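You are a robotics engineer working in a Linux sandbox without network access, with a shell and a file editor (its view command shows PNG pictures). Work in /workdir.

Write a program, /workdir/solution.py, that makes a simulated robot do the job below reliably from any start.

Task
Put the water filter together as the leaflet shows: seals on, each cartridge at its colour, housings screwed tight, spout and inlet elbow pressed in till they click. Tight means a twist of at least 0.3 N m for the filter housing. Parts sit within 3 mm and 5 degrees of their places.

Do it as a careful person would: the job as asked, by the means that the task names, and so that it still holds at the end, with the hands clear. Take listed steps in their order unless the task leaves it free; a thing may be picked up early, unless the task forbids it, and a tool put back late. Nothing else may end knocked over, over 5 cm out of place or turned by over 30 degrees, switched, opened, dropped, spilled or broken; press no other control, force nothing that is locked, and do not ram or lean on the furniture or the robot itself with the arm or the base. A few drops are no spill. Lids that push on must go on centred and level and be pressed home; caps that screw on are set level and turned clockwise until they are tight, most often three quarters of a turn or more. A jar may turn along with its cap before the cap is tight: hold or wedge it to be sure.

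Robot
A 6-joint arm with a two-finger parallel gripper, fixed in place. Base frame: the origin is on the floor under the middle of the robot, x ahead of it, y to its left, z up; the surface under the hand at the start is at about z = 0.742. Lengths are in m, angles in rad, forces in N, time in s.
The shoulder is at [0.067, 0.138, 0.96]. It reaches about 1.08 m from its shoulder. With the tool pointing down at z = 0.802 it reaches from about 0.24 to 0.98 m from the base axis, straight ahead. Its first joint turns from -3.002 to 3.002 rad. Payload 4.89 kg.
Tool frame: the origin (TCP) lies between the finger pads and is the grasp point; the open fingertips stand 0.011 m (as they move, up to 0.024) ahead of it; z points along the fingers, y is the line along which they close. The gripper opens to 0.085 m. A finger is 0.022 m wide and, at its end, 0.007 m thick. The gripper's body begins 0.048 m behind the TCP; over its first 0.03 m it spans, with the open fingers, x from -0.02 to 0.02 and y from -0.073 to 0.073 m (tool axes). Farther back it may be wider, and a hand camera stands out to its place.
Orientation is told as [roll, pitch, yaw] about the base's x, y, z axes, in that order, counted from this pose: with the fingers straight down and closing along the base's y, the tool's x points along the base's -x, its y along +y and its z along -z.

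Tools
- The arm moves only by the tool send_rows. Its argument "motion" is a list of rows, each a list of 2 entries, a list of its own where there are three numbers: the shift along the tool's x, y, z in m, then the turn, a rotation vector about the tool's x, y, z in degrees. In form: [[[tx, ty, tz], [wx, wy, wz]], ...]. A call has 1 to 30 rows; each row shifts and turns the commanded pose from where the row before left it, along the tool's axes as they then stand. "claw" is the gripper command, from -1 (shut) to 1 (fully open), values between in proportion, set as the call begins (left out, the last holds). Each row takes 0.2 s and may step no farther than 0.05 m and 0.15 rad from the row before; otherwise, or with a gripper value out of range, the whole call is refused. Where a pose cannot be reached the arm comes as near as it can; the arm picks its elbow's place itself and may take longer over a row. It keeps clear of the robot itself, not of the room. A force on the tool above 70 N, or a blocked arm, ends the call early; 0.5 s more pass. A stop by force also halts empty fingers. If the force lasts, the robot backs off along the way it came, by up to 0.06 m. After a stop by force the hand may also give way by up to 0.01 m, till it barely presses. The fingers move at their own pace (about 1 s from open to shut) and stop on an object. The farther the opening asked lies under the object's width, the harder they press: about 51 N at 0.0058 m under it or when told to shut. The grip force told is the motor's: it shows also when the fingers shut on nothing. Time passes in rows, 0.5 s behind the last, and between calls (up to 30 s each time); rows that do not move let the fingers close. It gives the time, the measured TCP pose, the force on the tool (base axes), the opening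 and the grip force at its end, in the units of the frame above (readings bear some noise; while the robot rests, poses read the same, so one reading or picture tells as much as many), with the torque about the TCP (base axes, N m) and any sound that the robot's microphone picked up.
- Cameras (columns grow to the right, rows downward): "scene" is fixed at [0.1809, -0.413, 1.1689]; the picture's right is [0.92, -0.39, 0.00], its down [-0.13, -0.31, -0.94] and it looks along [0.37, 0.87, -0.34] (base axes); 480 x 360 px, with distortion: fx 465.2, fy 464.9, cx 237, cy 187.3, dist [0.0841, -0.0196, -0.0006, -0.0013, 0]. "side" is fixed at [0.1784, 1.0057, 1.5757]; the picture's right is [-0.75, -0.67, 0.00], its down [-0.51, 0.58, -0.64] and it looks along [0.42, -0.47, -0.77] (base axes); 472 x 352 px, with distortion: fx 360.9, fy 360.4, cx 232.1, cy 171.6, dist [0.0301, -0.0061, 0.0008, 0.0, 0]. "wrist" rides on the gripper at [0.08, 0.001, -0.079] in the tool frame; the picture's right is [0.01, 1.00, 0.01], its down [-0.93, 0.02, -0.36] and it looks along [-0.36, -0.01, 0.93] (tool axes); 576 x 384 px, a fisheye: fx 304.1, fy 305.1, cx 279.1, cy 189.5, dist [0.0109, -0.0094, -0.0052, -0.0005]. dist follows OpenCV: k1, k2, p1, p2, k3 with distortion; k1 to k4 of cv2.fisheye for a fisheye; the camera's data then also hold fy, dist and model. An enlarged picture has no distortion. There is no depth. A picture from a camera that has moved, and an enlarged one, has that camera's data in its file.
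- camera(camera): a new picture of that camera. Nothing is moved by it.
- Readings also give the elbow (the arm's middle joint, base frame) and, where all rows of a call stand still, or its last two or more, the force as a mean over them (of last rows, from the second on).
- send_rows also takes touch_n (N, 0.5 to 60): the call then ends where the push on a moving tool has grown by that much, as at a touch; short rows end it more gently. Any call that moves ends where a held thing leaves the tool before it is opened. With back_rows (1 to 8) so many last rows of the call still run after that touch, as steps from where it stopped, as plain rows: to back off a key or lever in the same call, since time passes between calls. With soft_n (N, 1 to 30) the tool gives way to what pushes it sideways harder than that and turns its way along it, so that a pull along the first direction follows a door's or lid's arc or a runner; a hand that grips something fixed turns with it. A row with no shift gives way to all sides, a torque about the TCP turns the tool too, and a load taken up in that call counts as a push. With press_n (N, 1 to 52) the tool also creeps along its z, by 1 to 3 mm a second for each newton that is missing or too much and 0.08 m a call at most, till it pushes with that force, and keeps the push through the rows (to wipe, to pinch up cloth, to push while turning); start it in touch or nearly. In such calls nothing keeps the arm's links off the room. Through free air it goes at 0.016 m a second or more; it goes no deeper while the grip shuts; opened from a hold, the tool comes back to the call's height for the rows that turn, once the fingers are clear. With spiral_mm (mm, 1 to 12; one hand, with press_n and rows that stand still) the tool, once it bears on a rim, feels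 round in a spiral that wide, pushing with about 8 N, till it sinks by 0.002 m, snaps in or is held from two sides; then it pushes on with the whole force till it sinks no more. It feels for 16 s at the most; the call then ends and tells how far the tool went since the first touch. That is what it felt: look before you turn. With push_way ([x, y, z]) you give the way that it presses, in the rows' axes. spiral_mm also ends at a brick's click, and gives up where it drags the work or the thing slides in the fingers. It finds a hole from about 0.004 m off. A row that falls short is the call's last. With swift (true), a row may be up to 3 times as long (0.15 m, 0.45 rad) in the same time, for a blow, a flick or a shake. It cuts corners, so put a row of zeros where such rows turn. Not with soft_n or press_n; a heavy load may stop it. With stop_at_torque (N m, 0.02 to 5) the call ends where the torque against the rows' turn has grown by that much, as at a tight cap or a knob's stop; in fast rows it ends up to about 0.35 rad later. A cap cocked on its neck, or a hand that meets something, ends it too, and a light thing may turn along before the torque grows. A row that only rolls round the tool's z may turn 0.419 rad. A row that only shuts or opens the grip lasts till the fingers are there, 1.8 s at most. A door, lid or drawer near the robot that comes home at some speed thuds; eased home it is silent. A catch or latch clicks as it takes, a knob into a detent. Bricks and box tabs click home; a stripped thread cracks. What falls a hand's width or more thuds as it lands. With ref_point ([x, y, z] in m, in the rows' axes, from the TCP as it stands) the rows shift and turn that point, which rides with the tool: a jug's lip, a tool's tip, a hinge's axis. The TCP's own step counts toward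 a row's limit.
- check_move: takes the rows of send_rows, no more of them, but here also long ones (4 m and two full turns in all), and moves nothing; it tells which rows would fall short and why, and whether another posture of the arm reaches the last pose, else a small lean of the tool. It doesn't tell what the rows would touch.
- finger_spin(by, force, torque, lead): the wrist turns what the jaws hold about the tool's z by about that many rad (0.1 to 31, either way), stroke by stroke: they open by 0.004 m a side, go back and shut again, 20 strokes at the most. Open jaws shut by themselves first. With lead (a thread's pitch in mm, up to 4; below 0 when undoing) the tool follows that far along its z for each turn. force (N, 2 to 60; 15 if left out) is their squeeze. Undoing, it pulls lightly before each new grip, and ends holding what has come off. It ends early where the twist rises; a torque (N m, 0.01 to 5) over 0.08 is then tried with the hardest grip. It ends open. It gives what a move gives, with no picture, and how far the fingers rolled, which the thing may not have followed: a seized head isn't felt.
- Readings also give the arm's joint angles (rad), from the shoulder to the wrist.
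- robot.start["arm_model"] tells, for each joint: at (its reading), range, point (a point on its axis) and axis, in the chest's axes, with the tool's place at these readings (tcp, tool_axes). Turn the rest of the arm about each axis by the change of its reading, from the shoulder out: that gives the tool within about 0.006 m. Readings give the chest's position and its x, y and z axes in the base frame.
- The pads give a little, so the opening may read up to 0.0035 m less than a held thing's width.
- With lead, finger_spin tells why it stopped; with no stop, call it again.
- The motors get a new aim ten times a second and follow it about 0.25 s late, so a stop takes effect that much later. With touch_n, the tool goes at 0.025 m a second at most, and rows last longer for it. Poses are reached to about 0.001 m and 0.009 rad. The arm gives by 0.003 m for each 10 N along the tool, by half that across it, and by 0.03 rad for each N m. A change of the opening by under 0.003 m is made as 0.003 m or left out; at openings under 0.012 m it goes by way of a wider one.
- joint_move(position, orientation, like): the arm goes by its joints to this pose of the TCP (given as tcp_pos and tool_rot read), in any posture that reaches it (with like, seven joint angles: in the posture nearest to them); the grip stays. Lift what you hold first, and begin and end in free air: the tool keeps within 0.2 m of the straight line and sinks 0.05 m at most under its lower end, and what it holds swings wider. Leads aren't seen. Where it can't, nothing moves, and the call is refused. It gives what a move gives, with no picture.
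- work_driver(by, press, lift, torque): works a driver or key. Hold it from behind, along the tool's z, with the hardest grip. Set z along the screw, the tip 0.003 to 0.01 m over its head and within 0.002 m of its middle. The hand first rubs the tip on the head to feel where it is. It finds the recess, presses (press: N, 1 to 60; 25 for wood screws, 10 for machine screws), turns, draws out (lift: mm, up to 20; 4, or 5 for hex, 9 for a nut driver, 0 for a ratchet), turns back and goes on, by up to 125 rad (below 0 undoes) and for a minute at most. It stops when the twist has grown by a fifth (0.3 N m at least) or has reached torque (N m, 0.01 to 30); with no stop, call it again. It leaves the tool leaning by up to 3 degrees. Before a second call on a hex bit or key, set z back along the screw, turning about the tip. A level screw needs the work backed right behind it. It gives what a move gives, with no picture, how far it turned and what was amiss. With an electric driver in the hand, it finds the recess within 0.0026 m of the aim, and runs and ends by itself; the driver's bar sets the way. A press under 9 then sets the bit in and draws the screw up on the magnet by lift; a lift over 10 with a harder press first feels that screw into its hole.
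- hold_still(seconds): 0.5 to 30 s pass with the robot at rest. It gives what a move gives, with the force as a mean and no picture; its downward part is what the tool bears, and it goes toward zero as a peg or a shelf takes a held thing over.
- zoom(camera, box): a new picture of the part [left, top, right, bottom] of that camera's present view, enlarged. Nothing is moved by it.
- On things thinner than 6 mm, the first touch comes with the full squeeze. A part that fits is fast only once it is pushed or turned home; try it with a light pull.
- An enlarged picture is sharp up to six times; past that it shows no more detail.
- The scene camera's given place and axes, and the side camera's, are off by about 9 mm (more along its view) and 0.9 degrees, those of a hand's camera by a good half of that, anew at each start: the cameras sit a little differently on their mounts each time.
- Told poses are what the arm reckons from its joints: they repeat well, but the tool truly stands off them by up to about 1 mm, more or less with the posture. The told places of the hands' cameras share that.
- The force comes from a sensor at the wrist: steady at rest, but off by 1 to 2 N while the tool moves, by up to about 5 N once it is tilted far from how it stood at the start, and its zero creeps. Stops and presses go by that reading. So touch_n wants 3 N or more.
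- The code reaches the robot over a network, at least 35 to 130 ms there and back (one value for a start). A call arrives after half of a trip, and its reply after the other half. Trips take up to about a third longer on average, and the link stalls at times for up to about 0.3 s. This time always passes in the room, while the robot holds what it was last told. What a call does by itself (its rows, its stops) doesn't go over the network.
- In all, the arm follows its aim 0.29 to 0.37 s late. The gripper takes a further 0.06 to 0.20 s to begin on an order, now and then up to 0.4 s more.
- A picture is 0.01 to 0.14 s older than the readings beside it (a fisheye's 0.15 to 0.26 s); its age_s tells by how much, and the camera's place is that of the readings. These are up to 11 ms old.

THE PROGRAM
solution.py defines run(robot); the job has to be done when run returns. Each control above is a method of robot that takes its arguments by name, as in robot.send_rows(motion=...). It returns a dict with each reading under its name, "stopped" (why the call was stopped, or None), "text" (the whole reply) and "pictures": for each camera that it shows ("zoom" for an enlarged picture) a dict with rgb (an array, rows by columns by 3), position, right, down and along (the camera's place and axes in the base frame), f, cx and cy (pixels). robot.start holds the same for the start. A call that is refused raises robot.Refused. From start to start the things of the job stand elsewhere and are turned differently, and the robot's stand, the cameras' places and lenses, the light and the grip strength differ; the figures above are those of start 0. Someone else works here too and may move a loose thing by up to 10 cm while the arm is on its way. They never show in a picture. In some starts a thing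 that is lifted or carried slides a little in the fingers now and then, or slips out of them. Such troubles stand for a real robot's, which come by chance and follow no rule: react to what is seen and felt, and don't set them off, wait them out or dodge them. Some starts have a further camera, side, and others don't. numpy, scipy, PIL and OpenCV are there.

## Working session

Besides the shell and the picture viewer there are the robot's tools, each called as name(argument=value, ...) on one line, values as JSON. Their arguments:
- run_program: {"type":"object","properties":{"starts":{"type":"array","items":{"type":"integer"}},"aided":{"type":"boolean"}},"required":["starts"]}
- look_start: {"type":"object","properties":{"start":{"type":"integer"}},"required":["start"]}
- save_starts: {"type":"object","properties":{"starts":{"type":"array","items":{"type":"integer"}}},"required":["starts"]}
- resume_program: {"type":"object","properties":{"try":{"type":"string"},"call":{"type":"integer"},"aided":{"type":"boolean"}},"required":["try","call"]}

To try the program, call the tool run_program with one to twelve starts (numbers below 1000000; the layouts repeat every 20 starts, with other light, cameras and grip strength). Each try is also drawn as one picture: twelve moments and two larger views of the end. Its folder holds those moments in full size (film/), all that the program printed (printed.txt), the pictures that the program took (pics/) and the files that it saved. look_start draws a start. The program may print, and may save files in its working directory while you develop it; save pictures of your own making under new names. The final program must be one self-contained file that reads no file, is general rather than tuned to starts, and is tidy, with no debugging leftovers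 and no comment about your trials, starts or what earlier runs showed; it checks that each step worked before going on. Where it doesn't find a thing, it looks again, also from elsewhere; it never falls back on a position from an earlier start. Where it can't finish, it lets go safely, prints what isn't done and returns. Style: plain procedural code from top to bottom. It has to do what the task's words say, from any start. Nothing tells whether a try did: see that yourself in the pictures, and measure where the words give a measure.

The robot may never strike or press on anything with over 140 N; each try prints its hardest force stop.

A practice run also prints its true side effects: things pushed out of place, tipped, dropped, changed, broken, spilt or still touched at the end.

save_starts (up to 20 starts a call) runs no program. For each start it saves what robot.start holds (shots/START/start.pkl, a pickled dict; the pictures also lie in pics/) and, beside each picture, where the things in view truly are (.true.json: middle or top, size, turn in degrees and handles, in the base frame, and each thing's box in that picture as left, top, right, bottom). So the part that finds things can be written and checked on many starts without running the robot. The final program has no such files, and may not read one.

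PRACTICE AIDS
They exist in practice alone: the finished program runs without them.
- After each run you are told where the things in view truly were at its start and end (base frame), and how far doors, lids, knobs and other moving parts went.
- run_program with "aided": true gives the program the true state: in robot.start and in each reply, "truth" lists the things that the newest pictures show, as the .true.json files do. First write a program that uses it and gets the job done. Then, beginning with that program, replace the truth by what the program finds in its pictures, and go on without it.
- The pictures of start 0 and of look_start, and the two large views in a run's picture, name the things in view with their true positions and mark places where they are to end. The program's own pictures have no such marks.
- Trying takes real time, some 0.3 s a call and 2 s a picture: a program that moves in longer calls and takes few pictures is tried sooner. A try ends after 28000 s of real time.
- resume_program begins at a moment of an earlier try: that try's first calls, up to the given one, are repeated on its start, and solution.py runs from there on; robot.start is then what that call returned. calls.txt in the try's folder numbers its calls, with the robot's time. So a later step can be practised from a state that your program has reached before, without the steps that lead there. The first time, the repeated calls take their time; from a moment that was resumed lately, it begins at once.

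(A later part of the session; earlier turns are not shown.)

```bash
cd /workdir; cat > show.py <<'E'
import pickle, json, numpy as np, cv2
s=pickle.load(open('shots/0/start.pkl','rb'))
for k,v in s.items():
    if k!='pictures': print(k, v)
for k,v in s['pictures'].items():
    print(k,{a:(b if a!='rgb' else b.shape) for a,b in v.items()})
for cam in ['scene','side','wrist']:
  for h in range(2):
    ims=[]
    for i in range(h*10,h*10+10):
        s=pickle.load(open(f'shots/{i}/start.pkl','rb'))
        im=s['pictures'][cam]['rgb'][:,:,::-1].copy()
        im=cv2.resize(im,(480,360))
        cv2.putText(im,str(i),(5,25),0,1,(0,0,255),2)
        ims.append(im)
    ims+= [ims[0]*0]*2
    cv2.imwrite(f'pics/m_{cam}{h}.png',np.vstack([np.hstack(ims[r*4:r*4+4]) for r in range(3)]))
for i in range(20):
    s=pickle.load(open(f'shots/{i}/start.pkl','rb'))
    print(i,s['tcp_pos'],s['tool_rot'],[(k,v['position'],v['rgb'].shape, v['f']) for k,v in s['pictures'].items()])
    T={}
    for cam in s['pictures']:
        for t in json.load(open(f'shots/{i}/pics/000_{cam}.true.json'))['things']:
            T[(t['name'],tuple(t['centre']))]=t
    for k in sorted(T):
        t=T[k]; print('   ',t['name'],t['centre'],t['size'],t['yaw'],t['tilt'],t['foot_top_z'], {a:b for a,b in t.items() if a not in ['name','centre','size','yaw','tilt','foot_top_z','box']})
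E
python3 show.py
```

```text
stopped None
text clock: 0.0
tcp_pos: [0.5498, 0.1084, 1.0527]
tool_rot: [0.0, 0.0, 0.002]
ft_force: [0.0, 0.0, 0.0]
wrist_torque: [0.0, 0.0, 0.0]
opening: 0.0852
finger_force: 0.0
joint angles: [-0.052, 0.005, 0.0, 1.798, 1.803, 1.571, -0.054]
elbow: [0.0622, 0.007, 1.3851]
chest position: [-0.0, -0.0, 0.96]
chest axes: [[1.0, 0.0005, 0.0], [-0.0005, 1.0, 0.0], [0.0, 0.0, 1.0]]
clock 0.0
tcp_pos [0.5498, 0.1084, 1.0527]
tool_rot [0.0, 0.0, 0.002]
ft_force [0.0, 0.0, 0.0]
wrist_torque [0.0, 0.0, 0.0]
opening 0.0852
finger_force 0.0
joint angles [-0.052, 0.005, 0.0, 1.798, 1.803, 1.571, -0.054]
elbow [0.0622, 0.007, 1.3851]
chest position [-0.0, -0.0, 0.96]
chest axes [[1.0, 0.0005, 0.0], [-0.0005, 1.0, 0.0], [0.0, 0.0, 1.0]]
arm_model {'at': [-0.05288, 0.00454, 0.0, 1.79821, 1.80275, 1.57115, -0.05341], 'range': [[-2.96706, 2.96706], [-1.65806, 1.95477], [0.0, 0.0], [0.03491, 2.86234], [-1.15192, 4.76475], [-2.96706, 2.96706], [-3.05433, 3.05433]], 'point': [[0.06, 0.0, 0.0], [0.0673, 0.1378, 0.0], [0.0673, 0.1378, 0.0], [0.0623, 0.0069, 0.425], [0.4433, -0.0133, 0.3349], [0.45, 0.1135, 0.3349], [0.5499, 0.1082, 0.2349]], 'axis': [[0.0, 0.0, 1.0], [0.0529, 0.9986, 0.0], [0.0, 0.0, 0.0], [0.0529, 0.9986, 0.0], [-0.0529, -0.9986, 0.0], [-0.9986, 0.0529, 0.0001], [-0.0001, -0.0004, -1.0]], 'slides': [False, False, False, False, False, False, False], 'tcp': [0.5499, 0.1081, 0.0928], 'tool_axes': [[-1.0, -0.0005, 0.0001], [-0.0005, 1.0, -0.0004], [-0.0001, -0.0004, -1.0]]}
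scene {'position': array([ 0.1809, -0.413 ,  1.1689]), 'right': array([ 0.9213, -0.3889,  0.    ]), 'down': array([-0.1308, -0.3099, -0.9417]), 'along': array([ 0.3662,  0.8676, -0.3363]), 'f': 465.2, 'cx': 237.0, 'cy': 187.3, 'fy': 464.9, 'dist': array([ 0.0841, -0.0196, -0.0006, -0.0013,  0.    ]), 'model': 'radial', 'age_s': 0.035, 'rgb': (360, 480, 3)}
wrist {'position': array([0.4699, 0.1097, 1.1316]), 'right': array([-0.0135,  0.9998, -0.0137]), 'down': array([0.9345, 0.0175, 0.3557]), 'along': array([ 0.3558, -0.008 , -0.9345]), 'f': 304.1, 'cx': 279.1, 'cy': 189.5, 'fy': 305.1, 'dist': array([ 0.0109, -0.0094, -0.0052, -0.0005]), 'model': 'fisheye', 'age_s': 0.185, 'rgb': (384, 576, 3)}
side {'position': array([0.1784, 1.0057, 1.5757]), 'right': array([-0.7468, -0.6651,  0.    ]), 'down': array([-0.5135,  0.5766, -0.6356]), 'along': array([ 0.4227, -0.4746, -0.7721]), 'f': 360.9, 'cx': 232.1, 'cy': 171.6, 'fy': 360.4, 'dist': array([ 0.0301, -0.0061,  0.0008,  0.    ,  0.    ]), 'model': 'radial', 'age_s': 0.044, 'rgb': (352, 472, 3)}
0 [0.5498, 0.1084, 1.0527] [0.0, 0.0, 0.002] [('scene', array([ 0.1809, -0.413 ,  1.1689]), (360, 480, 3), 465.2), ('wrist', array([0.4699, 0.1097, 1.1316]), (384, 576, 3), 304.1), ('side', array([0.1784, 1.0057, 1.5757]), (352, 472, 3), 360.9)]
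    black filter cartridge [0.444, 0.793, 0.79] [0.036, 0.036, 0.096] -148.0 0 [0.742, 0.838] {}
    blue filter cartridge [0.656, 0.789, 0.79] [0.036, 0.036, 0.096] 106.0 0 [0.742, 0.838] {}
    filter base [0.572, 0.523, 0.771] [0.355, 0.112, 0.058] -95.0 0 [0.743, 0.8] {}
    filter housing [0.53, 0.224, 0.77] [0.054, 0.054, 0.105] -73.0 90 [0.742, 0.797] {}
    filter housing [0.721, 0.165, 0.77] [0.054, 0.054, 0.105] 101.0 90 [0.742, 0.797] {}
    filter housing [0.776, 0.351, 0.77] [0.054, 0.054, 0.105] 17.0 90 [0.742, 0.797] {}
    filter spout [0.566, 0.072, 0.76] [0.022, 0.068, 0.147] -130.0 98 [0.732, 0.787] {}
    housing seal [0.716, 0.601, 0.76] [0.055, 0.055, 0.004] -86.0 0 [0.758, 0.762] {}
    housing seal [0.721, 0.527, 0.76] [0.055, 0.055, 0.004] -86.0 0 [0.758, 0.762] {}
    housing seal [0.727, 0.453, 0.76] [0.055, 0.055, 0.004] -86.0 0 [0.758, 0.762] {}
    inlet elbow [0.813, 0.673, 0.751] [0.035, 0.018, 0.05] 128.0 90 [0.741, 0.761] {}
    spout holder [0.587, 0.068, 0.758] [0.076, 0.084, 0.032] 96.0 0 [0.742, 0.774] {}
    white filter cartridge [0.424, 0.643, 0.79] [0.036, 0.036, 0.096] 133.0 0 [0.742, 0.838] {}
1 [0.4654, 0.2248, 1.0853] [-0.002, 0.0, 0.002] [('scene', array([-0.1471, -0.7033,  1.3892]), (360, 480, 3), 478.9), ('wrist', array([0.3878, 0.2189, 1.1644]), (384, 576, 3), 307.1), ('side', array([ 0.4936, -0.4576,  1.5622]), (352, 472, 3), 394.8)]
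    black filter cartridge [0.549, -0.085, 0.799] [0.038, 0.038, 0.1] 100.0 0 [0.749, 0.849] {}
    blue filter cartridge [0.672, 0.516, 0.799] [0.038, 0.038, 0.1] -133.0 0 [0.749, 0.849] {}
    filter base [0.55, 0.134, 0.779] [0.371, 0.117, 0.06] 115.0 0 [0.748, 0.809] {}
    filter housing [0.581, 0.401, 0.803] [0.057, 0.057, 0.11] -78.0 0 [0.748, 0.858] {}
    filter housing [0.597, -0.222, 0.777] [0.057, 0.057, 0.11] -55.0 90 [0.748, 0.805] {}
    filter housing [0.755, -0.179, 0.777] [0.057, 0.057, 0.11] -10.0 90 [0.748, 0.805] {}
    filter spout [0.778, -0.073, 0.842] [0.023, 0.071, 0.153] -83.0 0 [0.765, 0.918] {}
    housing seal [0.772, 0.199, 0.768] [0.058, 0.058, 0.005] -80.0 0 [0.766, 0.77] {}
    housing seal [0.785, 0.123, 0.768] [0.058, 0.058, 0.005] -80.0 0 [0.766, 0.77] {}
    housing seal [0.798, 0.048, 0.768] [0.058, 0.058, 0.005] -80.0 0 [0.766, 0.77] {}
    inlet elbow [0.785, 0.286, 0.762] [0.037, 0.019, 0.052] -42.0 105 [0.744, 0.78] {}
    white filter cartridge [0.386, 0.309, 0.799] [0.038, 0.038, 0.1] -109.0 0 [0.749, 0.849] {}
2 [0.5466, 0.1271, 1.005] [-0.002, 0.0, -0.002] [('scene', array([ 0.2357, -0.8359,  1.2109]), (360, 480, 3), 455.5), ('wrist', array([0.4722, 0.1252, 1.0794]), (384, 576, 3), 334.4), ('side', array([ 0.1854, -0.6432,  1.9449]), (352, 472, 3), 464.1)]
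    black filter cartridge [0.845, 0.214, 0.79] [0.036, 0.036, 0.096] 154.0 0 [0.742, 0.838] {}
    blue filter cartridge [0.57, 0.253, 0.79] [0.036, 0.036, 0.096] 125.0 0 [0.742, 0.838] {}
    elbow holder [0.911, 0.149, 0.758] [0.076, 0.084, 0.032] -73.0 0 [0.742, 0.774] {}
    filter base [0.625, -0.007, 0.771] [0.356, 0.112, 0.058] -83.0 0 [0.742, 0.8] {}
    filter housing [0.48, -0.242, 0.769] [0.055, 0.055, 0.105] -75.0 90 [0.742, 0.796] {}
    filter housing [0.57, -0.405, 0.769] [0.055, 0.055, 0.105] 47.0 90 [0.742, 0.796] {}
    filter housing [0.708, -0.258, 0.769] [0.055, 0.055, 0.105] -163.0 90 [0.742, 0.796] {}
    filter spout [0.819, -0.24, 0.751] [0.022, 0.068, 0.147] -138.0 85 [0.725, 0.778] {}
    housing seal [0.77, -0.042, 0.76] [0.056, 0.056, 0.005] -93.0 0 [0.758, 0.762] {}
    housing seal [0.773, 0.029, 0.76] [0.056, 0.056, 0.005] -93.0 0 [0.758, 0.762] {}
    housing seal [0.776, 0.101, 0.76] [0.056, 0.056, 0.005] -93.0 0 [0.758, 0.762] {}
    inlet elbow [0.921, 0.217, 0.75] [0.035, 0.018, 0.05] -66.0 90 [0.74, 0.76] {}
    seal holder [0.773, 0.029, 0.75] [0.213, 0.072, 0.016] -93.0 0 [0.742, 0.758] {}
    white filter cartridge [0.774, 0.218, 0.79] [0.036, 0.036, 0.096] -77.0 0 [0.742, 0.838] {}
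3 [0.2316, 0.3692, 0.9968] [0.0, 0.001, -0.002] [('scene', array([ 0.1095, -1.0611,  1.1633]), (360, 480, 3), 474.2), ('wrist', array([0.1555, 0.3648, 1.0735]), (384, 576, 3), 325.1), ('side', array([ 0.3039, -0.4422,  1.632 ]), (352, 472, 3), 422.9)]
    black filter cartridge [0.389, 0.526, 0.779] [0.035, 0.035, 0.094] 73.0 0 [0.732, 0.826] {}
    blue filter cartridge [0.506, 0.354, 0.779] [0.035, 0.035, 0.094] -149.0 0 [0.732, 0.826] {}
    filter base [0.445, 0.132, 0.76] [0.347, 0.109, 0.057] -17.0 0 [0.732, 0.789] {}
    filter housing [0.535, -0.033, 0.759] [0.053, 0.053, 0.102] -51.0 90 [0.732, 0.785] {}
    filter housing [0.651, 0.456, 0.759] [0.053, 0.053, 0.102] 90.0 90 [0.732, 0.785] {}
    filter housing [0.663, -0.021, 0.759] [0.053, 0.053, 0.102] -163.0 90 [0.732, 0.785] {}
    filter spout [0.767, 0.088, 0.748] [0.021, 0.066, 0.143] -79.0 83 [0.727, 0.769] {}
    housing seal [0.672, 0.323, 0.75] [0.054, 0.054, 0.004] -77.0 0 [0.748, 0.752] {}
    housing seal [0.69, 0.25, 0.75] [0.054, 0.054, 0.004] -77.0 0 [0.748, 0.752] {}
    housing seal [0.707, 0.177, 0.75] [0.054, 0.054, 0.004] -77.0 0 [0.748, 0.752] {}
    inlet elbow [0.716, -0.211, 0.74] [0.034, 0.018, 0.049] 153.0 90 [0.73, 0.75] {}
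    white filter cartridge [0.488, 0.433, 0.779] [0.035, 0.035, 0.094] 93.0 0 [0.732, 0.826] {}
4 [0.5358, -0.0333, 1.0924] [-0.002, 0.0, 0.0] [('scene', array([ 0.2723, -0.6408,  1.1749]), (360, 480, 3), 409.6), ('wrist', array([ 0.4536, -0.0296,  1.1689]), (384, 576, 3), 310.1), ('side', array([0.2696, 0.554 , 1.6436]), (352, 472, 3), 367.7)]
    black filter cartridge [0.611, 0.432, 0.784] [0.035, 0.035, 0.094] -103.0 0 [0.737, 0.831] {}
    blue filter cartridge [0.762, 0.289, 0.784] [0.035, 0.035, 0.094] 175.0 0 [0.737, 0.831] {}
    elbow holder [0.605, -0.217, 0.753] [0.074, 0.082, 0.031] -47.0 0 [0.737, 0.768] {}
    filter base [0.669, 0.186, 0.765] [0.347, 0.109, 0.056] 106.0 0 [0.737, 0.794] {}
    filter housing [0.517, -0.07, 0.764] [0.053, 0.053, 0.102] 172.0 90 [0.737, 0.79] {}
    filter housing [0.853, -0.182, 0.764] [0.053, 0.053, 0.102] -26.0 90 [0.734, 0.793] {}
    filter housing [0.879, 0.379, 0.764] [0.053, 0.053, 0.102] 9.0 90 [0.737, 0.79] {}
    filter spout [0.839, -0.048, 0.754] [0.021, 0.066, 0.143] -94.0 100 [0.726, 0.782] {}
    housing seal [0.85, 0.098, 0.756] [0.054, 0.054, 0.004] -92.0 0 [0.754, 0.759] {}
    housing seal [0.853, 0.169, 0.756] [0.054, 0.054, 0.004] -92.0 0 [0.754, 0.759] {}
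    housing seal [0.856, 0.239, 0.756] [0.054, 0.054, 0.004] -92.0 0 [0.754, 0.759] {}
    inlet elbow [0.595, -0.18, 0.759] [0.034, 0.018, 0.049] 30.0 90 [0.749, 0.769] {}
    white filter cartridge [0.641, 0.51, 0.784] [0.035, 0.035, 0.094] 5.0 0 [0.737, 0.831] {}
5 [0.3608, -0.2607, 1.0499] [0.0, -0.002, 0.0] [('scene', array([-0.4247, -0.7316,  1.149 ]), (360, 480, 3), 423.4), ('wrist', array([ 0.2756, -0.2545,  1.1307]), (384, 576, 3), 312.3), ('side', array([-0.4415, -0.9547,  1.7142]), (352, 472, 3), 492.7)]
    black filter cartridge [0.615, -0.425, 0.782] [0.037, 0.037, 0.099] -55.0 0 [0.732, 0.831] {}
    blue filter cartridge [0.623, -0.214, 0.782] [0.037, 0.037, 0.099] -90.0 0 [0.732, 0.831] {}
    filter base [0.377, -0.457, 0.762] [0.366, 0.115, 0.06] 130.0 0 [0.732, 0.792] {}
    filter housing [0.206, -0.822, 0.786] [0.056, 0.056, 0.108] -153.0 0 [0.733, 0.84] {}
    filter housing [0.212, -0.609, 0.761] [0.056, 0.056, 0.108] 42.0 90 [0.732, 0.789] {}
    filter housing [0.339, -0.701, 0.761] [0.056, 0.056, 0.108] -128.0 90 [0.732, 0.789] {}
    filter spout [0.435, -0.848, 0.75] [0.023, 0.07, 0.151] -80.0 97 [0.721, 0.778] {}
    housing seal [0.492, -0.725, 0.752] [0.057, 0.057, 0.005] -130.0 0 [0.749, 0.754] {}
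    housing seal [0.54, -0.667, 0.752] [0.057, 0.057, 0.005] -130.0 0 [0.749, 0.754] {}
    housing seal [0.588, -0.609, 0.752] [0.057, 0.057, 0.005] -130.0 0 [0.749, 0.754] {}
    inlet elbow [0.69, -0.541, 0.75] [0.036, 0.019, 0.051] 60.0 90 [0.73, 0.769] {}
    white filter cartridge [0.517, -0.249, 0.782] [0.037, 0.037, 0.099] 56.0 0 [0.732, 0.831] {}
6 [0.5504, -0.1078, 1.0832] [0.0, 0.0, 0.0] [('scene', array([ 0.1166, -0.5415,  1.184 ]), (360, 480, 3), 446.6), ('wrist', array([ 0.4752, -0.1044,  1.1604]), (384, 576, 3), 327.3), ('side', array([0.0871, 0.5224, 1.5795]), (352, 472, 3), 368.7)]
    black filter cartridge [0.543, 0.473, 0.777] [0.034, 0.034, 0.091] -57.0 0 [0.732, 0.822] {}
    blue filter cartridge [0.339, 0.46, 0.777] [0.034, 0.034, 0.091] 98.0 0 [0.732, 0.822] {}
    filter base [0.458, 0.162, 0.759] [0.336, 0.106, 0.055] 178.0 0 [0.732, 0.786] {}
    filter housing [0.478, -0.012, 0.757] [0.052, 0.052, 0.099] -41.0 90 [0.732, 0.783] {}
    filter housing [0.609, 0.053, 0.757] [0.052, 0.052, 0.099] -174.0 90 [0.732, 0.783] {}
    filter housing [0.686, -0.113, 0.757] [0.052, 0.052, 0.099] 129.0 90 [0.732, 0.783] {}
    filter spout [0.758, 0.058, 0.747] [0.021, 0.064, 0.139] 48.0 82 [0.724, 0.77] {}
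    housing seal [0.707, 0.332, 0.751] [0.052, 0.052, 0.004] -83.0 0 [0.749, 0.753] {}
    housing seal [0.717, 0.256, 0.751] [0.052, 0.052, 0.004] -83.0 0 [0.749, 0.753] {}
    housing seal [0.726, 0.18, 0.751] [0.052, 0.052, 0.004] -83.0 0 [0.749, 0.753] {}
    inlet elbow [0.676, 0.449, 0.753] [0.033, 0.017, 0.047] -107.0 90 [0.743, 0.762] {}
    spout holder [0.774, 0.043, 0.747] [0.072, 0.079, 0.03] -64.0 0 [0.732, 0.762] {}
    white filter cartridge [0.404, 0.502, 0.777] [0.034, 0.034, 0.091] -117.0 0 [0.732, 0.822] {}
7 [0.3981, -0.3283, 1.0559] [0.002, 0.0, 0.0] [('scene', array([-0.7585, -0.1724,  1.2382]), (360, 480, 3), 483.7), ('wrist', array([ 0.3161, -0.328 ,  1.1331]), (384, 576, 3), 322.2), ('side', array([ 0.8329, -0.0386,  1.3646]), (352, 472, 3), 481.2)]
    black filter cartridge [0.555, -0.496, 0.783] [0.033, 0.033, 0.089] 20.0 0 [0.739, 0.827] {}
    blue filter cartridge [0.606, -0.589, 0.783] [0.033, 0.033, 0.089] 6.0 0 [0.739, 0.827] {}
    filter base [0.329, -0.528, 0.765] [0.33, 0.104, 0.054] -119.0 0 [0.739, 0.792] {}
    filter housing [0.005, -0.5, 0.764] [0.051, 0.051, 0.097] 149.0 90 [0.738, 0.789] {}
    filter housing [0.086, -0.784, 0.764] [0.051, 0.051, 0.097] 146.0 90 [0.738, 0.789] {}
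    filter housing [0.142, -0.624, 0.764] [0.051, 0.051, 0.097] -92.0 90 [0.738, 0.789] {}
    filter spout [0.226, -0.822, 0.755] [0.02, 0.063, 0.136] -16.0 100 [0.728, 0.781] {}
    housing seal [0.326, -0.824, 0.757] [0.052, 0.052, 0.004] -172.0 0 [0.755, 0.759] {}
    housing seal [0.407, -0.813, 0.757] [0.052, 0.052, 0.004] -172.0 0 [0.755, 0.759] {}
    housing seal [0.487, -0.801, 0.757] [0.052, 0.052, 0.004] -172.0 0 [0.755, 0.759] {}
    inlet elbow [0.522, -0.668, 0.746] [0.032, 0.017, 0.046] 41.0 90 [0.737, 0.756] {}
    white filter cartridge [0.693, -0.651, 0.783] [0.033, 0.033, 0.089] -51.0 0 [0.739, 0.827] {}
8 [0.4891, 0.2355, 1.0215] [0.0, 0.0, 0.0] [('scene', array([ 0.1287, -0.6787,  1.1236]), (360, 480, 3), 464.0), ('wrist', array([0.4061, 0.2374, 1.0983]), (384, 576, 3), 326.2), ('side', array([-0.0346, -0.6671,  1.7103]), (352, 472, 3), 482.9)]
    black filter cartridge [0.69, 0.401, 0.786] [0.034, 0.034, 0.092] 2.0 0 [0.74, 0.832] {}
    blue filter cartridge [0.647, 0.361, 0.786] [0.034, 0.034, 0.092] -91.0 0 [0.74, 0.832] {}
    elbow holder [0.786, 0.345, 0.755] [0.073, 0.08, 0.031] -147.0 0 [0.74, 0.77] {}
    filter base [0.502, 0.069, 0.767] [0.341, 0.107, 0.056] -68.0 0 [0.74, 0.795] {}
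    filter housing [0.366, -0.14, 0.766] [0.052, 0.052, 0.101] 33.0 90 [0.74, 0.792] {}
    filter housing [0.471, -0.185, 0.766] [0.052, 0.052, 0.101] -104.0 90 [0.74, 0.792] {}
    filter housing [0.556, -0.306, 0.766] [0.052, 0.052, 0.101] 149.0 90 [0.74, 0.792] {}
    filter spout [0.705, -0.074, 0.762] [0.021, 0.065, 0.141] -91.0 95 [0.745, 0.78] {}
    housing seal [0.674, -0.008, 0.757] [0.053, 0.053, 0.004] -92.0 0 [0.754, 0.759] {}
    housing seal [0.677, 0.067, 0.757] [0.053, 0.053, 0.004] -92.0 0 [0.754, 0.759] {}
    housing seal [0.68, 0.142, 0.757] [0.053, 0.053, 0.004] -92.0 0 [0.754, 0.759] {}
    inlet elbow [0.728, 0.322, 0.748] [0.034, 0.017, 0.048] 42.0 90 [0.738, 0.757] {}
    seal holder [0.677, 0.067, 0.747] [0.224, 0.065, 0.015] -92.0 0 [0.74, 0.755] {}
< truncated lines 151-158 >
...0.058, 0.058, 0.111] -63.0 90 [0.741, 0.799] {}
    filter spout [0.575, -0.601, 0.765] [0.023, 0.072, 0.156] 107.0 90 [0.749, 0.781] {}
    housing seal [0.643, -0.569, 0.758] [0.059, 0.059, 0.005] -139.0 3 [0.752, 0.763] {}
    housing seal [0.698, -0.522, 0.759] [0.059, 0.059, 0.005] -139.0 0 [0.756, 0.761] {}
    housing seal [0.753, -0.475, 0.759] [0.059, 0.059, 0.005] -139.0 0 [0.756, 0.761] {}
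    inlet elbow [0.912, -0.45, 0.765] [0.037, 0.019, 0.053] -2.0 90 [0.754, 0.776] {}
    white filter cartridge [0.904, -0.18, 0.792] [0.038, 0.038, 0.102] 97.0 0 [0.741, 0.843] {}
10 [0.5278, 0.1894, 1.064] [0.0, 0.0, 0.0] [('scene', array([-0.0211, -0.4655,  1.2701]), (360, 480, 3), 451.4), ('wrist', array([0.4511, 0.1938, 1.1395]), (384, 576, 3), 313.8), ('side', array([0.0582, 0.6875, 1.6735]), (352, 472, 3), 329.1)]
    black filter cartridge [0.401, 0.678, 0.795] [0.034, 0.034, 0.089] 50.0 0 [0.75, 0.839] {}
    blue filter cartridge [0.349, 0.442, 0.795] [0.034, 0.034, 0.089] -131.0 0 [0.75, 0.839] {}
    filter base [0.393, 0.193, 0.777] [0.331, 0.104, 0.054] 101.0 0 [0.75, 0.804] {}
    filter housing [0.364, -0.044, 0.775] [0.051, 0.051, 0.098] -150.0 90 [0.75, 0.801] {}
    filter housing [0.508, -0.056, 0.775] [0.051, 0.051, 0.098] -20.0 90 [0.75, 0.801] {}
    filter housing [0.618, -0.106, 0.775] [0.051, 0.051, 0.098] 46.0 90 [0.75, 0.801] {}
    filter spout [0.574, 0.166, 0.758] [0.02, 0.063, 0.137] 77.0 93 [0.742, 0.773] {}
    housing seal [0.657, 0.38, 0.768] [0.052, 0.052, 0.004] -86.0 0 [0.765, 0.77] {}
    housing seal [0.663, 0.301, 0.768] [0.052, 0.052, 0.004] -86.0 0 [0.765, 0.77] {}
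    housing seal [0.669, 0.223, 0.768] [0.052, 0.052, 0.004] -86.0 0 [0.765, 0.77] {}
    inlet elbow [0.611, 0.449, 0.758] [0.033, 0.017, 0.047] 45.0 90 [0.748, 0.767] {}
    seal holder [0.663, 0.301, 0.758] [0.234, 0.066, 0.016] -86.0 0 [0.75, 0.765] {}
    spout holder [0.724, 0.105, 0.765] [0.071, 0.078, 0.03] -119.0 0 [0.75, 0.78] {}
    white filter cartridge [0.525, 0.375, 0.795] [0.034, 0.034, 0.089] -38.0 0 [0.75, 0.839] {}
11 [0.5209, 0.2072, 1.0343] [0.0, 0.0, 0.0] [('scene', array([ 0.0474, -0.7918,  1.2227]), (360, 480, 3), 436.1), ('wrist', array([0.4376, 0.2054, 1.1147]), (384, 576, 3), 329.8), ('side', array([-0.5343, -0.8864,  1.9039]), (352, 472, 3), 492.7)]
    black filter cartridge [0.595, 0.21, 0.789] [0.035, 0.035, 0.093] -107.0 0 [0.742, 0.835] {}
    blue filter cartridge [0.698, 0.25, 0.789] [0.035, 0.035, 0.093] -103.0 0 [0.742, 0.835] {}
    elbow holder [0.762, 0.117, 0.758] [0.073, 0.081, 0.031] -82.0 0 [0.742, 0.773] {}
    filter base [0.436, -0.059, 0.77] [0.344, 0.108, 0.056] -169.0 0 [0.742, 0.798] {}
    filter housing [0.493, -0.197, 0.769] [0.053, 0.053, 0.101] 2.0 90 [0.742, 0.795] {}
    filter housing [0.537, -0.46, 0.769] [0.053, 0.053, 0.101] 28.0 90 [0.742, 0.795] {}
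    filter housing [0.604, -0.32, 0.793] [0.053, 0.053, 0.101] -113.0 0 [0.742, 0.844] {}
    filter spout [0.718, -0.341, 0.756] [0.021, 0.066, 0.142] -86.0 86 [0.74, 0.773] {}
    housing seal [0.721, -0.15, 0.761] [0.054, 0.054, 0.004] -95.0 0 [0.759, 0.763] {}
    housing seal [0.727, -0.081, 0.761] [0.054, 0.054, 0.004] -95.0 0 [0.759, 0.763] {}
    housing seal [0.733, -0.012, 0.761] [0.054, 0.054, 0.004] -95.0 0 [0.759, 0.763] {}
    inlet elbow [0.674, 0.056, 0.75] [0.034, 0.017, 0.048] 93.0 90 [0.74, 0.76] {}
    white filter cartridge [0.443, 0.119, 0.789] [0.035, 0.035, 0.093] -22.0 0 [0.742, 0.835] {}
12 [0.5644, -0.0434, 0.9992] [0.0, 0.0, 0.0] [('scene', array([ 0.1863, -0.9149,  1.3374]), (360, 480, 3), 503.3), ('wrist', array([ 0.4897, -0.0493,  1.0758]), (384, 576, 3), 314.2), ('side', array([ 0.5108, -0.617 ,  1.8846]), (352, 472, 3), 461.2)]
    black filter cartridge [0.481, 0.626, 0.788] [0.033, 0.033, 0.089] -25.0 0 [0.744, 0.833] {}
    blue filter cartridge [0.55, 0.504, 0.788] [0.033, 0.033, 0.089] 13.0 0 [0.744, 0.833] {}
    filter base [0.492, 0.266, 0.771] [0.329, 0.103, 0.054] -110.0 0 [0.744, 0.797] {}
    filter housing [0.509, 0.041, 0.769] [0.05, 0.05, 0.097] -47.0 90 [0.744, 0.794] {}
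    filter housing [0.568, -0.063, 0.769] [0.05, 0.05, 0.097] -125.0 90 [0.744, 0.794] {}
    filter housing [0.645, -0.164, 0.769] [0.05, 0.05, 0.097] 1.0 90 [0.744, 0.794] {}
    filter spout [0.739, 0.082, 0.752] [0.02, 0.063, 0.136] -44.0 93 [0.736, 0.767] {}
    housing seal [0.715, 0.378, 0.762] [0.051, 0.051, 0.004] -74.0 0 [0.76, 0.764] {}
    housing seal [0.737, 0.304, 0.762] [0.051, 0.051, 0.004] -74.0 0 [0.76, 0.764] {}
    housing seal [0.759, 0.23, 0.762] [0.051, 0.051, 0.004] -74.0 0 [0.76, 0.764] {}
    inlet elbow [0.758, 0.48, 0.761] [0.032, 0.017, 0.046] 118.0 100 [0.74, 0.782] {}
    spout holder [0.785, 0.123, 0.759] [0.07, 0.078, 0.03] -72.0 0 [0.744, 0.773] {}
    white filter cartridge [0.464, 0.544, 0.788] [0.033, 0.033, 0.089] -67.0 0 [0.744, 0.833] {}
13 [0.4462, 0.2477, 1.0002] [0.002, 0.0, -0.002] [('scene', array([ 0.1553, -0.4253,  1.2294]), (360, 480, 3), 441.0), ('wrist', array([0.3653, 0.2533, 1.0759]), (384, 576, 3), 319.2), ('side', array([ 0.7968, -0.2874,  1.5478]), (352, 472, 3), 387.0)]
    black filter cartridge [0.464, 0.709, 0.794] [0.036, 0.036, 0.097] 161.0 0 [0.746, 0.843] {}
    blue filter cartridge [0.623, 0.68, 0.794] [0.036, 0.036, 0.097] -21.0 0 [0.746, 0.843] {}
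    filter base [0.518, 0.498, 0.775] [0.358, 0.113, 0.058] 172.0 0 [0.746, 0.804] {}
    filter housing [0.448, 0.214, 0.773] [0.055, 0.055, 0.106] 48.0 90 [0.746, 0.801] {}
    filter housing [0.49, 0.064, 0.773] [0.055, 0.055, 0.106] 22.0 90 [0.746, 0.801] {}
    filter housing [0.619, 0.176, 0.773] [0.055, 0.055, 0.106] 38.0 90 [0.746, 0.801] {}
    filter spout [0.807, 0.19, 0.754] [0.022, 0.068, 0.148] 125.0 93 [0.737, 0.772] {}
    housing seal [0.759, 0.316, 0.763] [0.056, 0.056, 0.005] -104.0 0 [0.761, 0.765] {}
    housing seal [0.777, 0.389, 0.763] [0.056, 0.056, 0.005] -104.0 0 [0.761, 0.765] {}
    housing seal [0.795, 0.462, 0.763] [0.056, 0.056, 0.005] -104.0 0 [0.761, 0.765] {}
    inlet elbow [0.715, 0.597, 0.754] [0.035, 0.018, 0.05] -84.0 90 [0.744, 0.765] {}
    seal holder [0.777, 0.389, 0.753] [0.224, 0.071, 0.015] -104.0 0 [0.746, 0.761] {}
    spout holder [0.753, 0.165, 0.762] [0.076, 0.085, 0.032] -77.0 0 [0.746, 0.778] {}
    white filter cartridge [0.603, 0.606, 0.794] [0.036, 0.036, 0.097] 54.0 0 [0.746, 0.843] {}
14 [0.431, 0.2424, 1.0759] [0.0, -0.002, 0.002] [('scene', array([ 0.3074, -0.8677,  1.1289]), (360, 480, 3), 464.5), ('wrist', array([0.3512, 0.2486, 1.1535]), (384, 576, 3), 325.9), ('side', array([ 0.0212, -0.6803,  1.7939]), (352, 472, 3), 468.7)]
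    black filter cartridge [0.793, 0.187, 0.79] [0.035, 0.035, 0.093] 155.0 0 [0.744, 0.837] {}
    blue filter cartridge [0.612, 0.129, 0.79] [0.035, 0.035, 0.093] -116.0 0 [0.744, 0.837] {}
    filter base [0.682, -0.08, 0.772] [0.345, 0.109, 0.056] -121.0 0 [0.744, 0.8] {}
    filter housing [0.441, -0.352, 0.77] [0.053, 0.053, 0.102] -141.0 90 [0.744, 0.797] {}
    filter housing [0.539, -0.415, 0.77] [0.053, 0.053, 0.102] 54.0 90 [0.744, 0.797] {}
    filter housing [0.678, -0.359, 0.77] [0.053, 0.053, 0.102] -166.0 90 [0.744, 0.797] {}
    filter spout [0.771, -0.32, 0.758] [0.021, 0.066, 0.142] 178.0 90 [0.742, 0.775] {}
    housing seal [0.858, -0.205, 0.761] [0.054, 0.054, 0.004] -105.0 0 [0.759, 0.763] {}
    housing seal [0.877, -0.132, 0.761] [0.054, 0.054, 0.004] -105.0 0 [0.759, 0.763] {}
    housing seal [0.896, -0.059, 0.761] [0.054, 0.054, 0.004] -105.0 0 [0.759, 0.763] {}
    inlet elbow [0.826, 0.065, 0.755] [0.034, 0.017, 0.048] 129.0 90 [0.741, 0.769] {}
    white filter cartridge [0.805, 0.251, 0.79] [0.035, 0.035, 0.093] 130.0 0 [0.744, 0.837] {}
15 [0.5661, -0.1257, 1.0023] [0.0, 0.0, 0.0] [('scene', array([ 0.2061, -0.7184,  1.2441]), (360, 480, 3), 427.5), ('wrist', array([ 0.4823, -0.1218,  1.0794]), (384, 576, 3), 331.6), ('side', array([ 0.807 , -0.6372,  1.5361]), (352, 472, 3), 383.3)]
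    black filter cartridge [0.744, 0.279, 0.789] [0.036, 0.036, 0.097] 125.0 0 [0.741, 0.838] {}
    blue filter cartridge [0.839, 0.282, 0.789] [0.036, 0.036, 0.097] -117.0 0 [0.741, 0.838] {}
    filter base [0.576, 0.11, 0.77] [0.36, 0.113, 0.059] 162.0 0 [0.741, 0.799] {}
    filter housing [0.477, -0.193, 0.768] [0.055, 0.055, 0.106] -95.0 90 [0.741, 0.796] {}
    filter housing [0.533, -0.346, 0.768] [0.055, 0.055, 0.106] -15.0 90 [0.741, 0.796] {}
    filter housing [0.692, -0.247, 0.768] [0.055, 0.055, 0.106] 113.0 90 [0.741, 0.796] {}
    filter spout [0.785, -0.215, 0.758] [0.022, 0.069, 0.148] 174.0 100 [0.73, 0.787] {}
    housing seal [0.822, -0.052, 0.76] [0.056, 0.056, 0.005] -101.0 0 [0.757, 0.762] {}
    housing seal [0.837, 0.023, 0.76] [0.056, 0.056, 0.005] -101.0 0 [0.757, 0.762] {}
    housing seal [0.852, 0.097, 0.76] [0.056, 0.056, 0.005] -101.0 0 [0.757, 0.762] {}
    inlet elbow [0.978, 0.175, 0.763] [0.035, 0.018, 0.05] -139.0 90 [0.753, 0.774] {}
    seal holder [0.837, 0.023, 0.749] [0.226, 0.072, 0.017] -101.0 0 [0.741, 0.757] {}
    spout holder [0.841, -0.182, 0.757] [0.077, 0.085, 0.032] -93.0 0 [0.741, 0.773] {}
    white filter cartridge [0.618, 0.31, 0.789] [0.036, 0.036, 0.097] 16.0 0 [0.741, 0.838] {}
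16 [0.56, 0.003, 1.0528] [0.0, 0.001, -0.002] [('scene', array([ 0.1493, -0.6969,  1.0681]), (360, 480, 3), 421.9), ('wrist', array([ 0.4766, -0.0012,  1.1276]), (384, 576, 3), 316.9), ('side', array([ 0.4739, -0.5701,  1.5738]), (352, 472, 3), 326.7)]
    black filter cartridge [0.793, 0.286, 0.79] [0.037, 0.037, 0.1] -146.0 0 [0.74, 0.84] {}
    blue filter cartridge [0.893, 0.317, 0.79] [0.037, 0.037, 0.1] -141.0 0 [0.74, 0.84] {}
    filter base [0.586, 0.013, 0.77] [0.37, 0.116, 0.06] 116.0 0 [0.74, 0.8] {}
    filter housing [0.489, -0.297, 0.768] [0.057, 0.057, 0.109] 123.0 90 [0.74, 0.796] {}
    filter housing [0.576, -0.239, 0.768] [0.057, 0.057, 0.109] -95.0 90 [0.74, 0.796] {}
    filter housing [0.666, -0.354, 0.768] [0.057, 0.057, 0.109] -159.0 90 [0.74, 0.796] {}
    filter spout [0.849, -0.232, 0.758] [0.023, 0.071, 0.153] 160.0 90 [0.736, 0.78] {}
    housing seal [0.849, -0.122, 0.758] [0.058, 0.058, 0.005] -103.0 0 [0.755, 0.76] {}
    housing seal [0.866, -0.044, 0.758] [0.058, 0.058, 0.005] -103.0 0 [0.755, 0.76] {}
    housing seal [0.883, 0.034, 0.758] [0.058, 0.058, 0.005] -103.0 0 [0.755, 0.76] {}
    inlet elbow [0.971, 0.131, 0.763] [0.036, 0.019, 0.052] -162.0 90 [0.752, 0.774] {}
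    seal holder [0.866, -0.044, 0.748] [0.239, 0.068, 0.016] -103.0 0 [0.74, 0.756] {}
    white filter cartridge [0.801, 0.155, 0.79] [0.037, 0.037, 0.1] -121.0 0 [0.74, 0.84] {}
17 [0.406, 0.287, 1.0427] [0.002, 0.0, 0.0] [('scene', array([ 0.0147, -0.5172,  1.2316]), (360, 480, 3), 421.7), ('wrist', array([0.3261, 0.281 , 1.1175]), (384, 576, 3), 326.9), ('side', array([-0.2457, -1.0062,  1.8098]), (352, 472, 3), 468.7)]
    black filter cartridge [0.638, 0.424, 0.788] [0.035, 0.035, 0.092] 135.0 0 [0.742, 0.834] {}
    blue filter cartridge [0.556, 0.419, 0.788] [0.035, 0.035, 0.092] -22.0 0 [0.742, 0.834] {}
    filter base [0.47, 0.165, 0.77] [0.342, 0.108, 0.056] -35.0 0 [0.742, 0.798] {}
    filter housing [0.376, -0.111, 0.768] [0.052, 0.052, 0.101] 43.0 90 [0.742, 0.794] {}
    filter housing [0.514, -0.186, 0.792] [0.052, 0.052, 0.101] -68.0 0 [0.742, 0.843] {}
    filter housing [0.672, -0.214, 0.768] [0.052, 0.052, 0.101] -26.0 90 [0.742, 0.794] {}
    filter spout [0.758, -0.124, 0.757] [0.021, 0.065, 0.141] -86.0 85 [0.739, 0.775] {}
    housing seal [0.734, -0.024, 0.761] [0.053, 0.053, 0.004] -95.0 0 [0.759, 0.763] {}
    housing seal [0.739, 0.05, 0.761] [0.053, 0.053, 0.004] -95.0 0 [0.759, 0.763] {}
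    housing seal [0.745, 0.123, 0.761] [0.053, 0.053, 0.004] -95.0 0 [0.759, 0.763] {}
    inlet elbow [0.787, 0.265, 0.763] [0.034, 0.017, 0.048] 88.0 90 [0.754, 0.773] {}
    white filter cartridge [0.692, 0.346, 0.788] [0.035, 0.035, 0.092] 104.0 0 [0.742, 0.834] {}
18 [0.5387, -0.21, 1.0361] [0.0, 0.0, 0.0] [('scene', array([ 0.1086, -0.7057,  1.2356]), (360, 480, 3), 422.7), ('wrist', array([ 0.4595, -0.2058,  1.113 ]), (384, 576, 3), 319.5), ('side', array([ 0.6724, -0.7196,  1.5608]), (352, 472, 3), 375.4)]
    black filter cartridge [0.812, 0.18, 0.8] [0.038, 0.038, 0.103] 148.0 0 [0.749, 0.852] {}
    blue filter cartridge [0.732, 0.171, 0.8] [0.038, 0.038, 0.103] 56.0 0 [0.749, 0.852] {}
    filter base [0.584, 0.025, 0.78] [0.38, 0.12, 0.062] -175.0 0 [0.749, 0.811] {}
    filter housing [0.489, -0.379, 0.805] [0.058, 0.058, 0.112] -118.0 0 [0.749, 0.861] {}
    filter housing [0.592, -0.318, 0.778] [0.058, 0.058, 0.112] -124.0 90 [0.749, 0.808] {}
    filter housing [0.617, -0.142, 0.778] [0.058, 0.058, 0.112] -47.0 90 [0.749, 0.808] {}
    filter spout [0.905, -0.296, 0.758] [0.024, 0.073, 0.157] -86.0 93 [0.74, 0.776] {}
    housing seal [0.82, -0.241, 0.768] [0.059, 0.059, 0.005] -97.0 0 [0.765, 0.77] {}
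    housing seal [0.829, -0.161, 0.768] [0.059, 0.059, 0.005] -97.0 0 [0.765, 0.77] {}
    housing seal [0.838, -0.081, 0.768] [0.059, 0.059, 0.005] -97.0 0 [0.765, 0.77] {}
    inlet elbow [0.849, 0.087, 0.773] [0.037, 0.019, 0.053] 104.0 90 [0.762, 0.784] {}
    seal holder [0.829, -0.161, 0.757] [0.24, 0.076, 0.016] -97.0 0 [0.749, 0.765] {}
    spout holder [0.779, -0.381, 0.766] [0.081, 0.09, 0.034] -141.0 0 [0.749, 0.783] {}
    white filter cartridge [0.646, 0.332, 0.8] [0.038, 0.038, 0.103] -173.0 0 [0.749, 0.852] {}
19 [0.6097, -0.2098, 1.038] [0.0, 0.0, 0.0] [('scene', array([ 0.2668, -0.7383,  1.2412]), (360, 480, 3), 417.1), ('wrist', array([ 0.5295, -0.2145,  1.1147]), (384, 576, 3), 319.2), ('side', array([0.3901, 0.5266, 1.6442]), (352, 472, 3), 406.3)]
    black filter cartridge [0.595, 0.199, 0.777] [0.035, 0.035, 0.093] 49.0 0 [0.731, 0.824] {}
    blue filter cartridge [0.806, 0.377, 0.777] [0.035, 0.035, 0.093] 55.0 0 [0.731, 0.824] {}
    filter base [0.558, 0.055, 0.759] [0.346, 0.109, 0.056] -167.0 0 [0.731, 0.787] {}
    filter housing [0.526, -0.257, 0.757] [0.053, 0.053, 0.102] -144.0 90 [0.731, 0.784] {}
    filter housing [0.582, -0.128, 0.782] [0.053, 0.053, 0.102] -153.0 0 [0.731, 0.833] {}
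    filter housing [0.771, -0.327, 0.757] [0.053, 0.053, 0.102] 140.0 90 [0.731, 0.784] {}
    filter spout [0.861, -0.23, 0.747] [0.021, 0.066, 0.143] 6.0 82 [0.724, 0.77] {}
    housing seal [0.809, -0.089, 0.748] [0.054, 0.054, 0.004] -112.0 0 [0.746, 0.75] {}
    housing seal [0.835, -0.024, 0.748] [0.054, 0.054, 0.004] -112.0 0 [0.746, 0.75] {}
    housing seal [0.861, 0.041, 0.748] [0.054, 0.054, 0.004] -112.0 0 [0.746, 0.75] {}
    inlet elbow [0.874, 0.154, 0.739] [0.034, 0.018, 0.049] -14.0 90 [0.729, 0.749] {}
    seal holder [0.835, -0.024, 0.738] [0.21, 0.074, 0.015] -112.0 0 [0.731, 0.746] {}
    spout holder [0.839, -0.247, 0.746] [0.074, 0.082, 0.031] -100.0 0 [0.731, 0.762] {}
    white filter cartridge [0.824, 0.274, 0.777] [0.035, 0.035, 0.093] -52.0 0 [0.731, 0.824] {}
```

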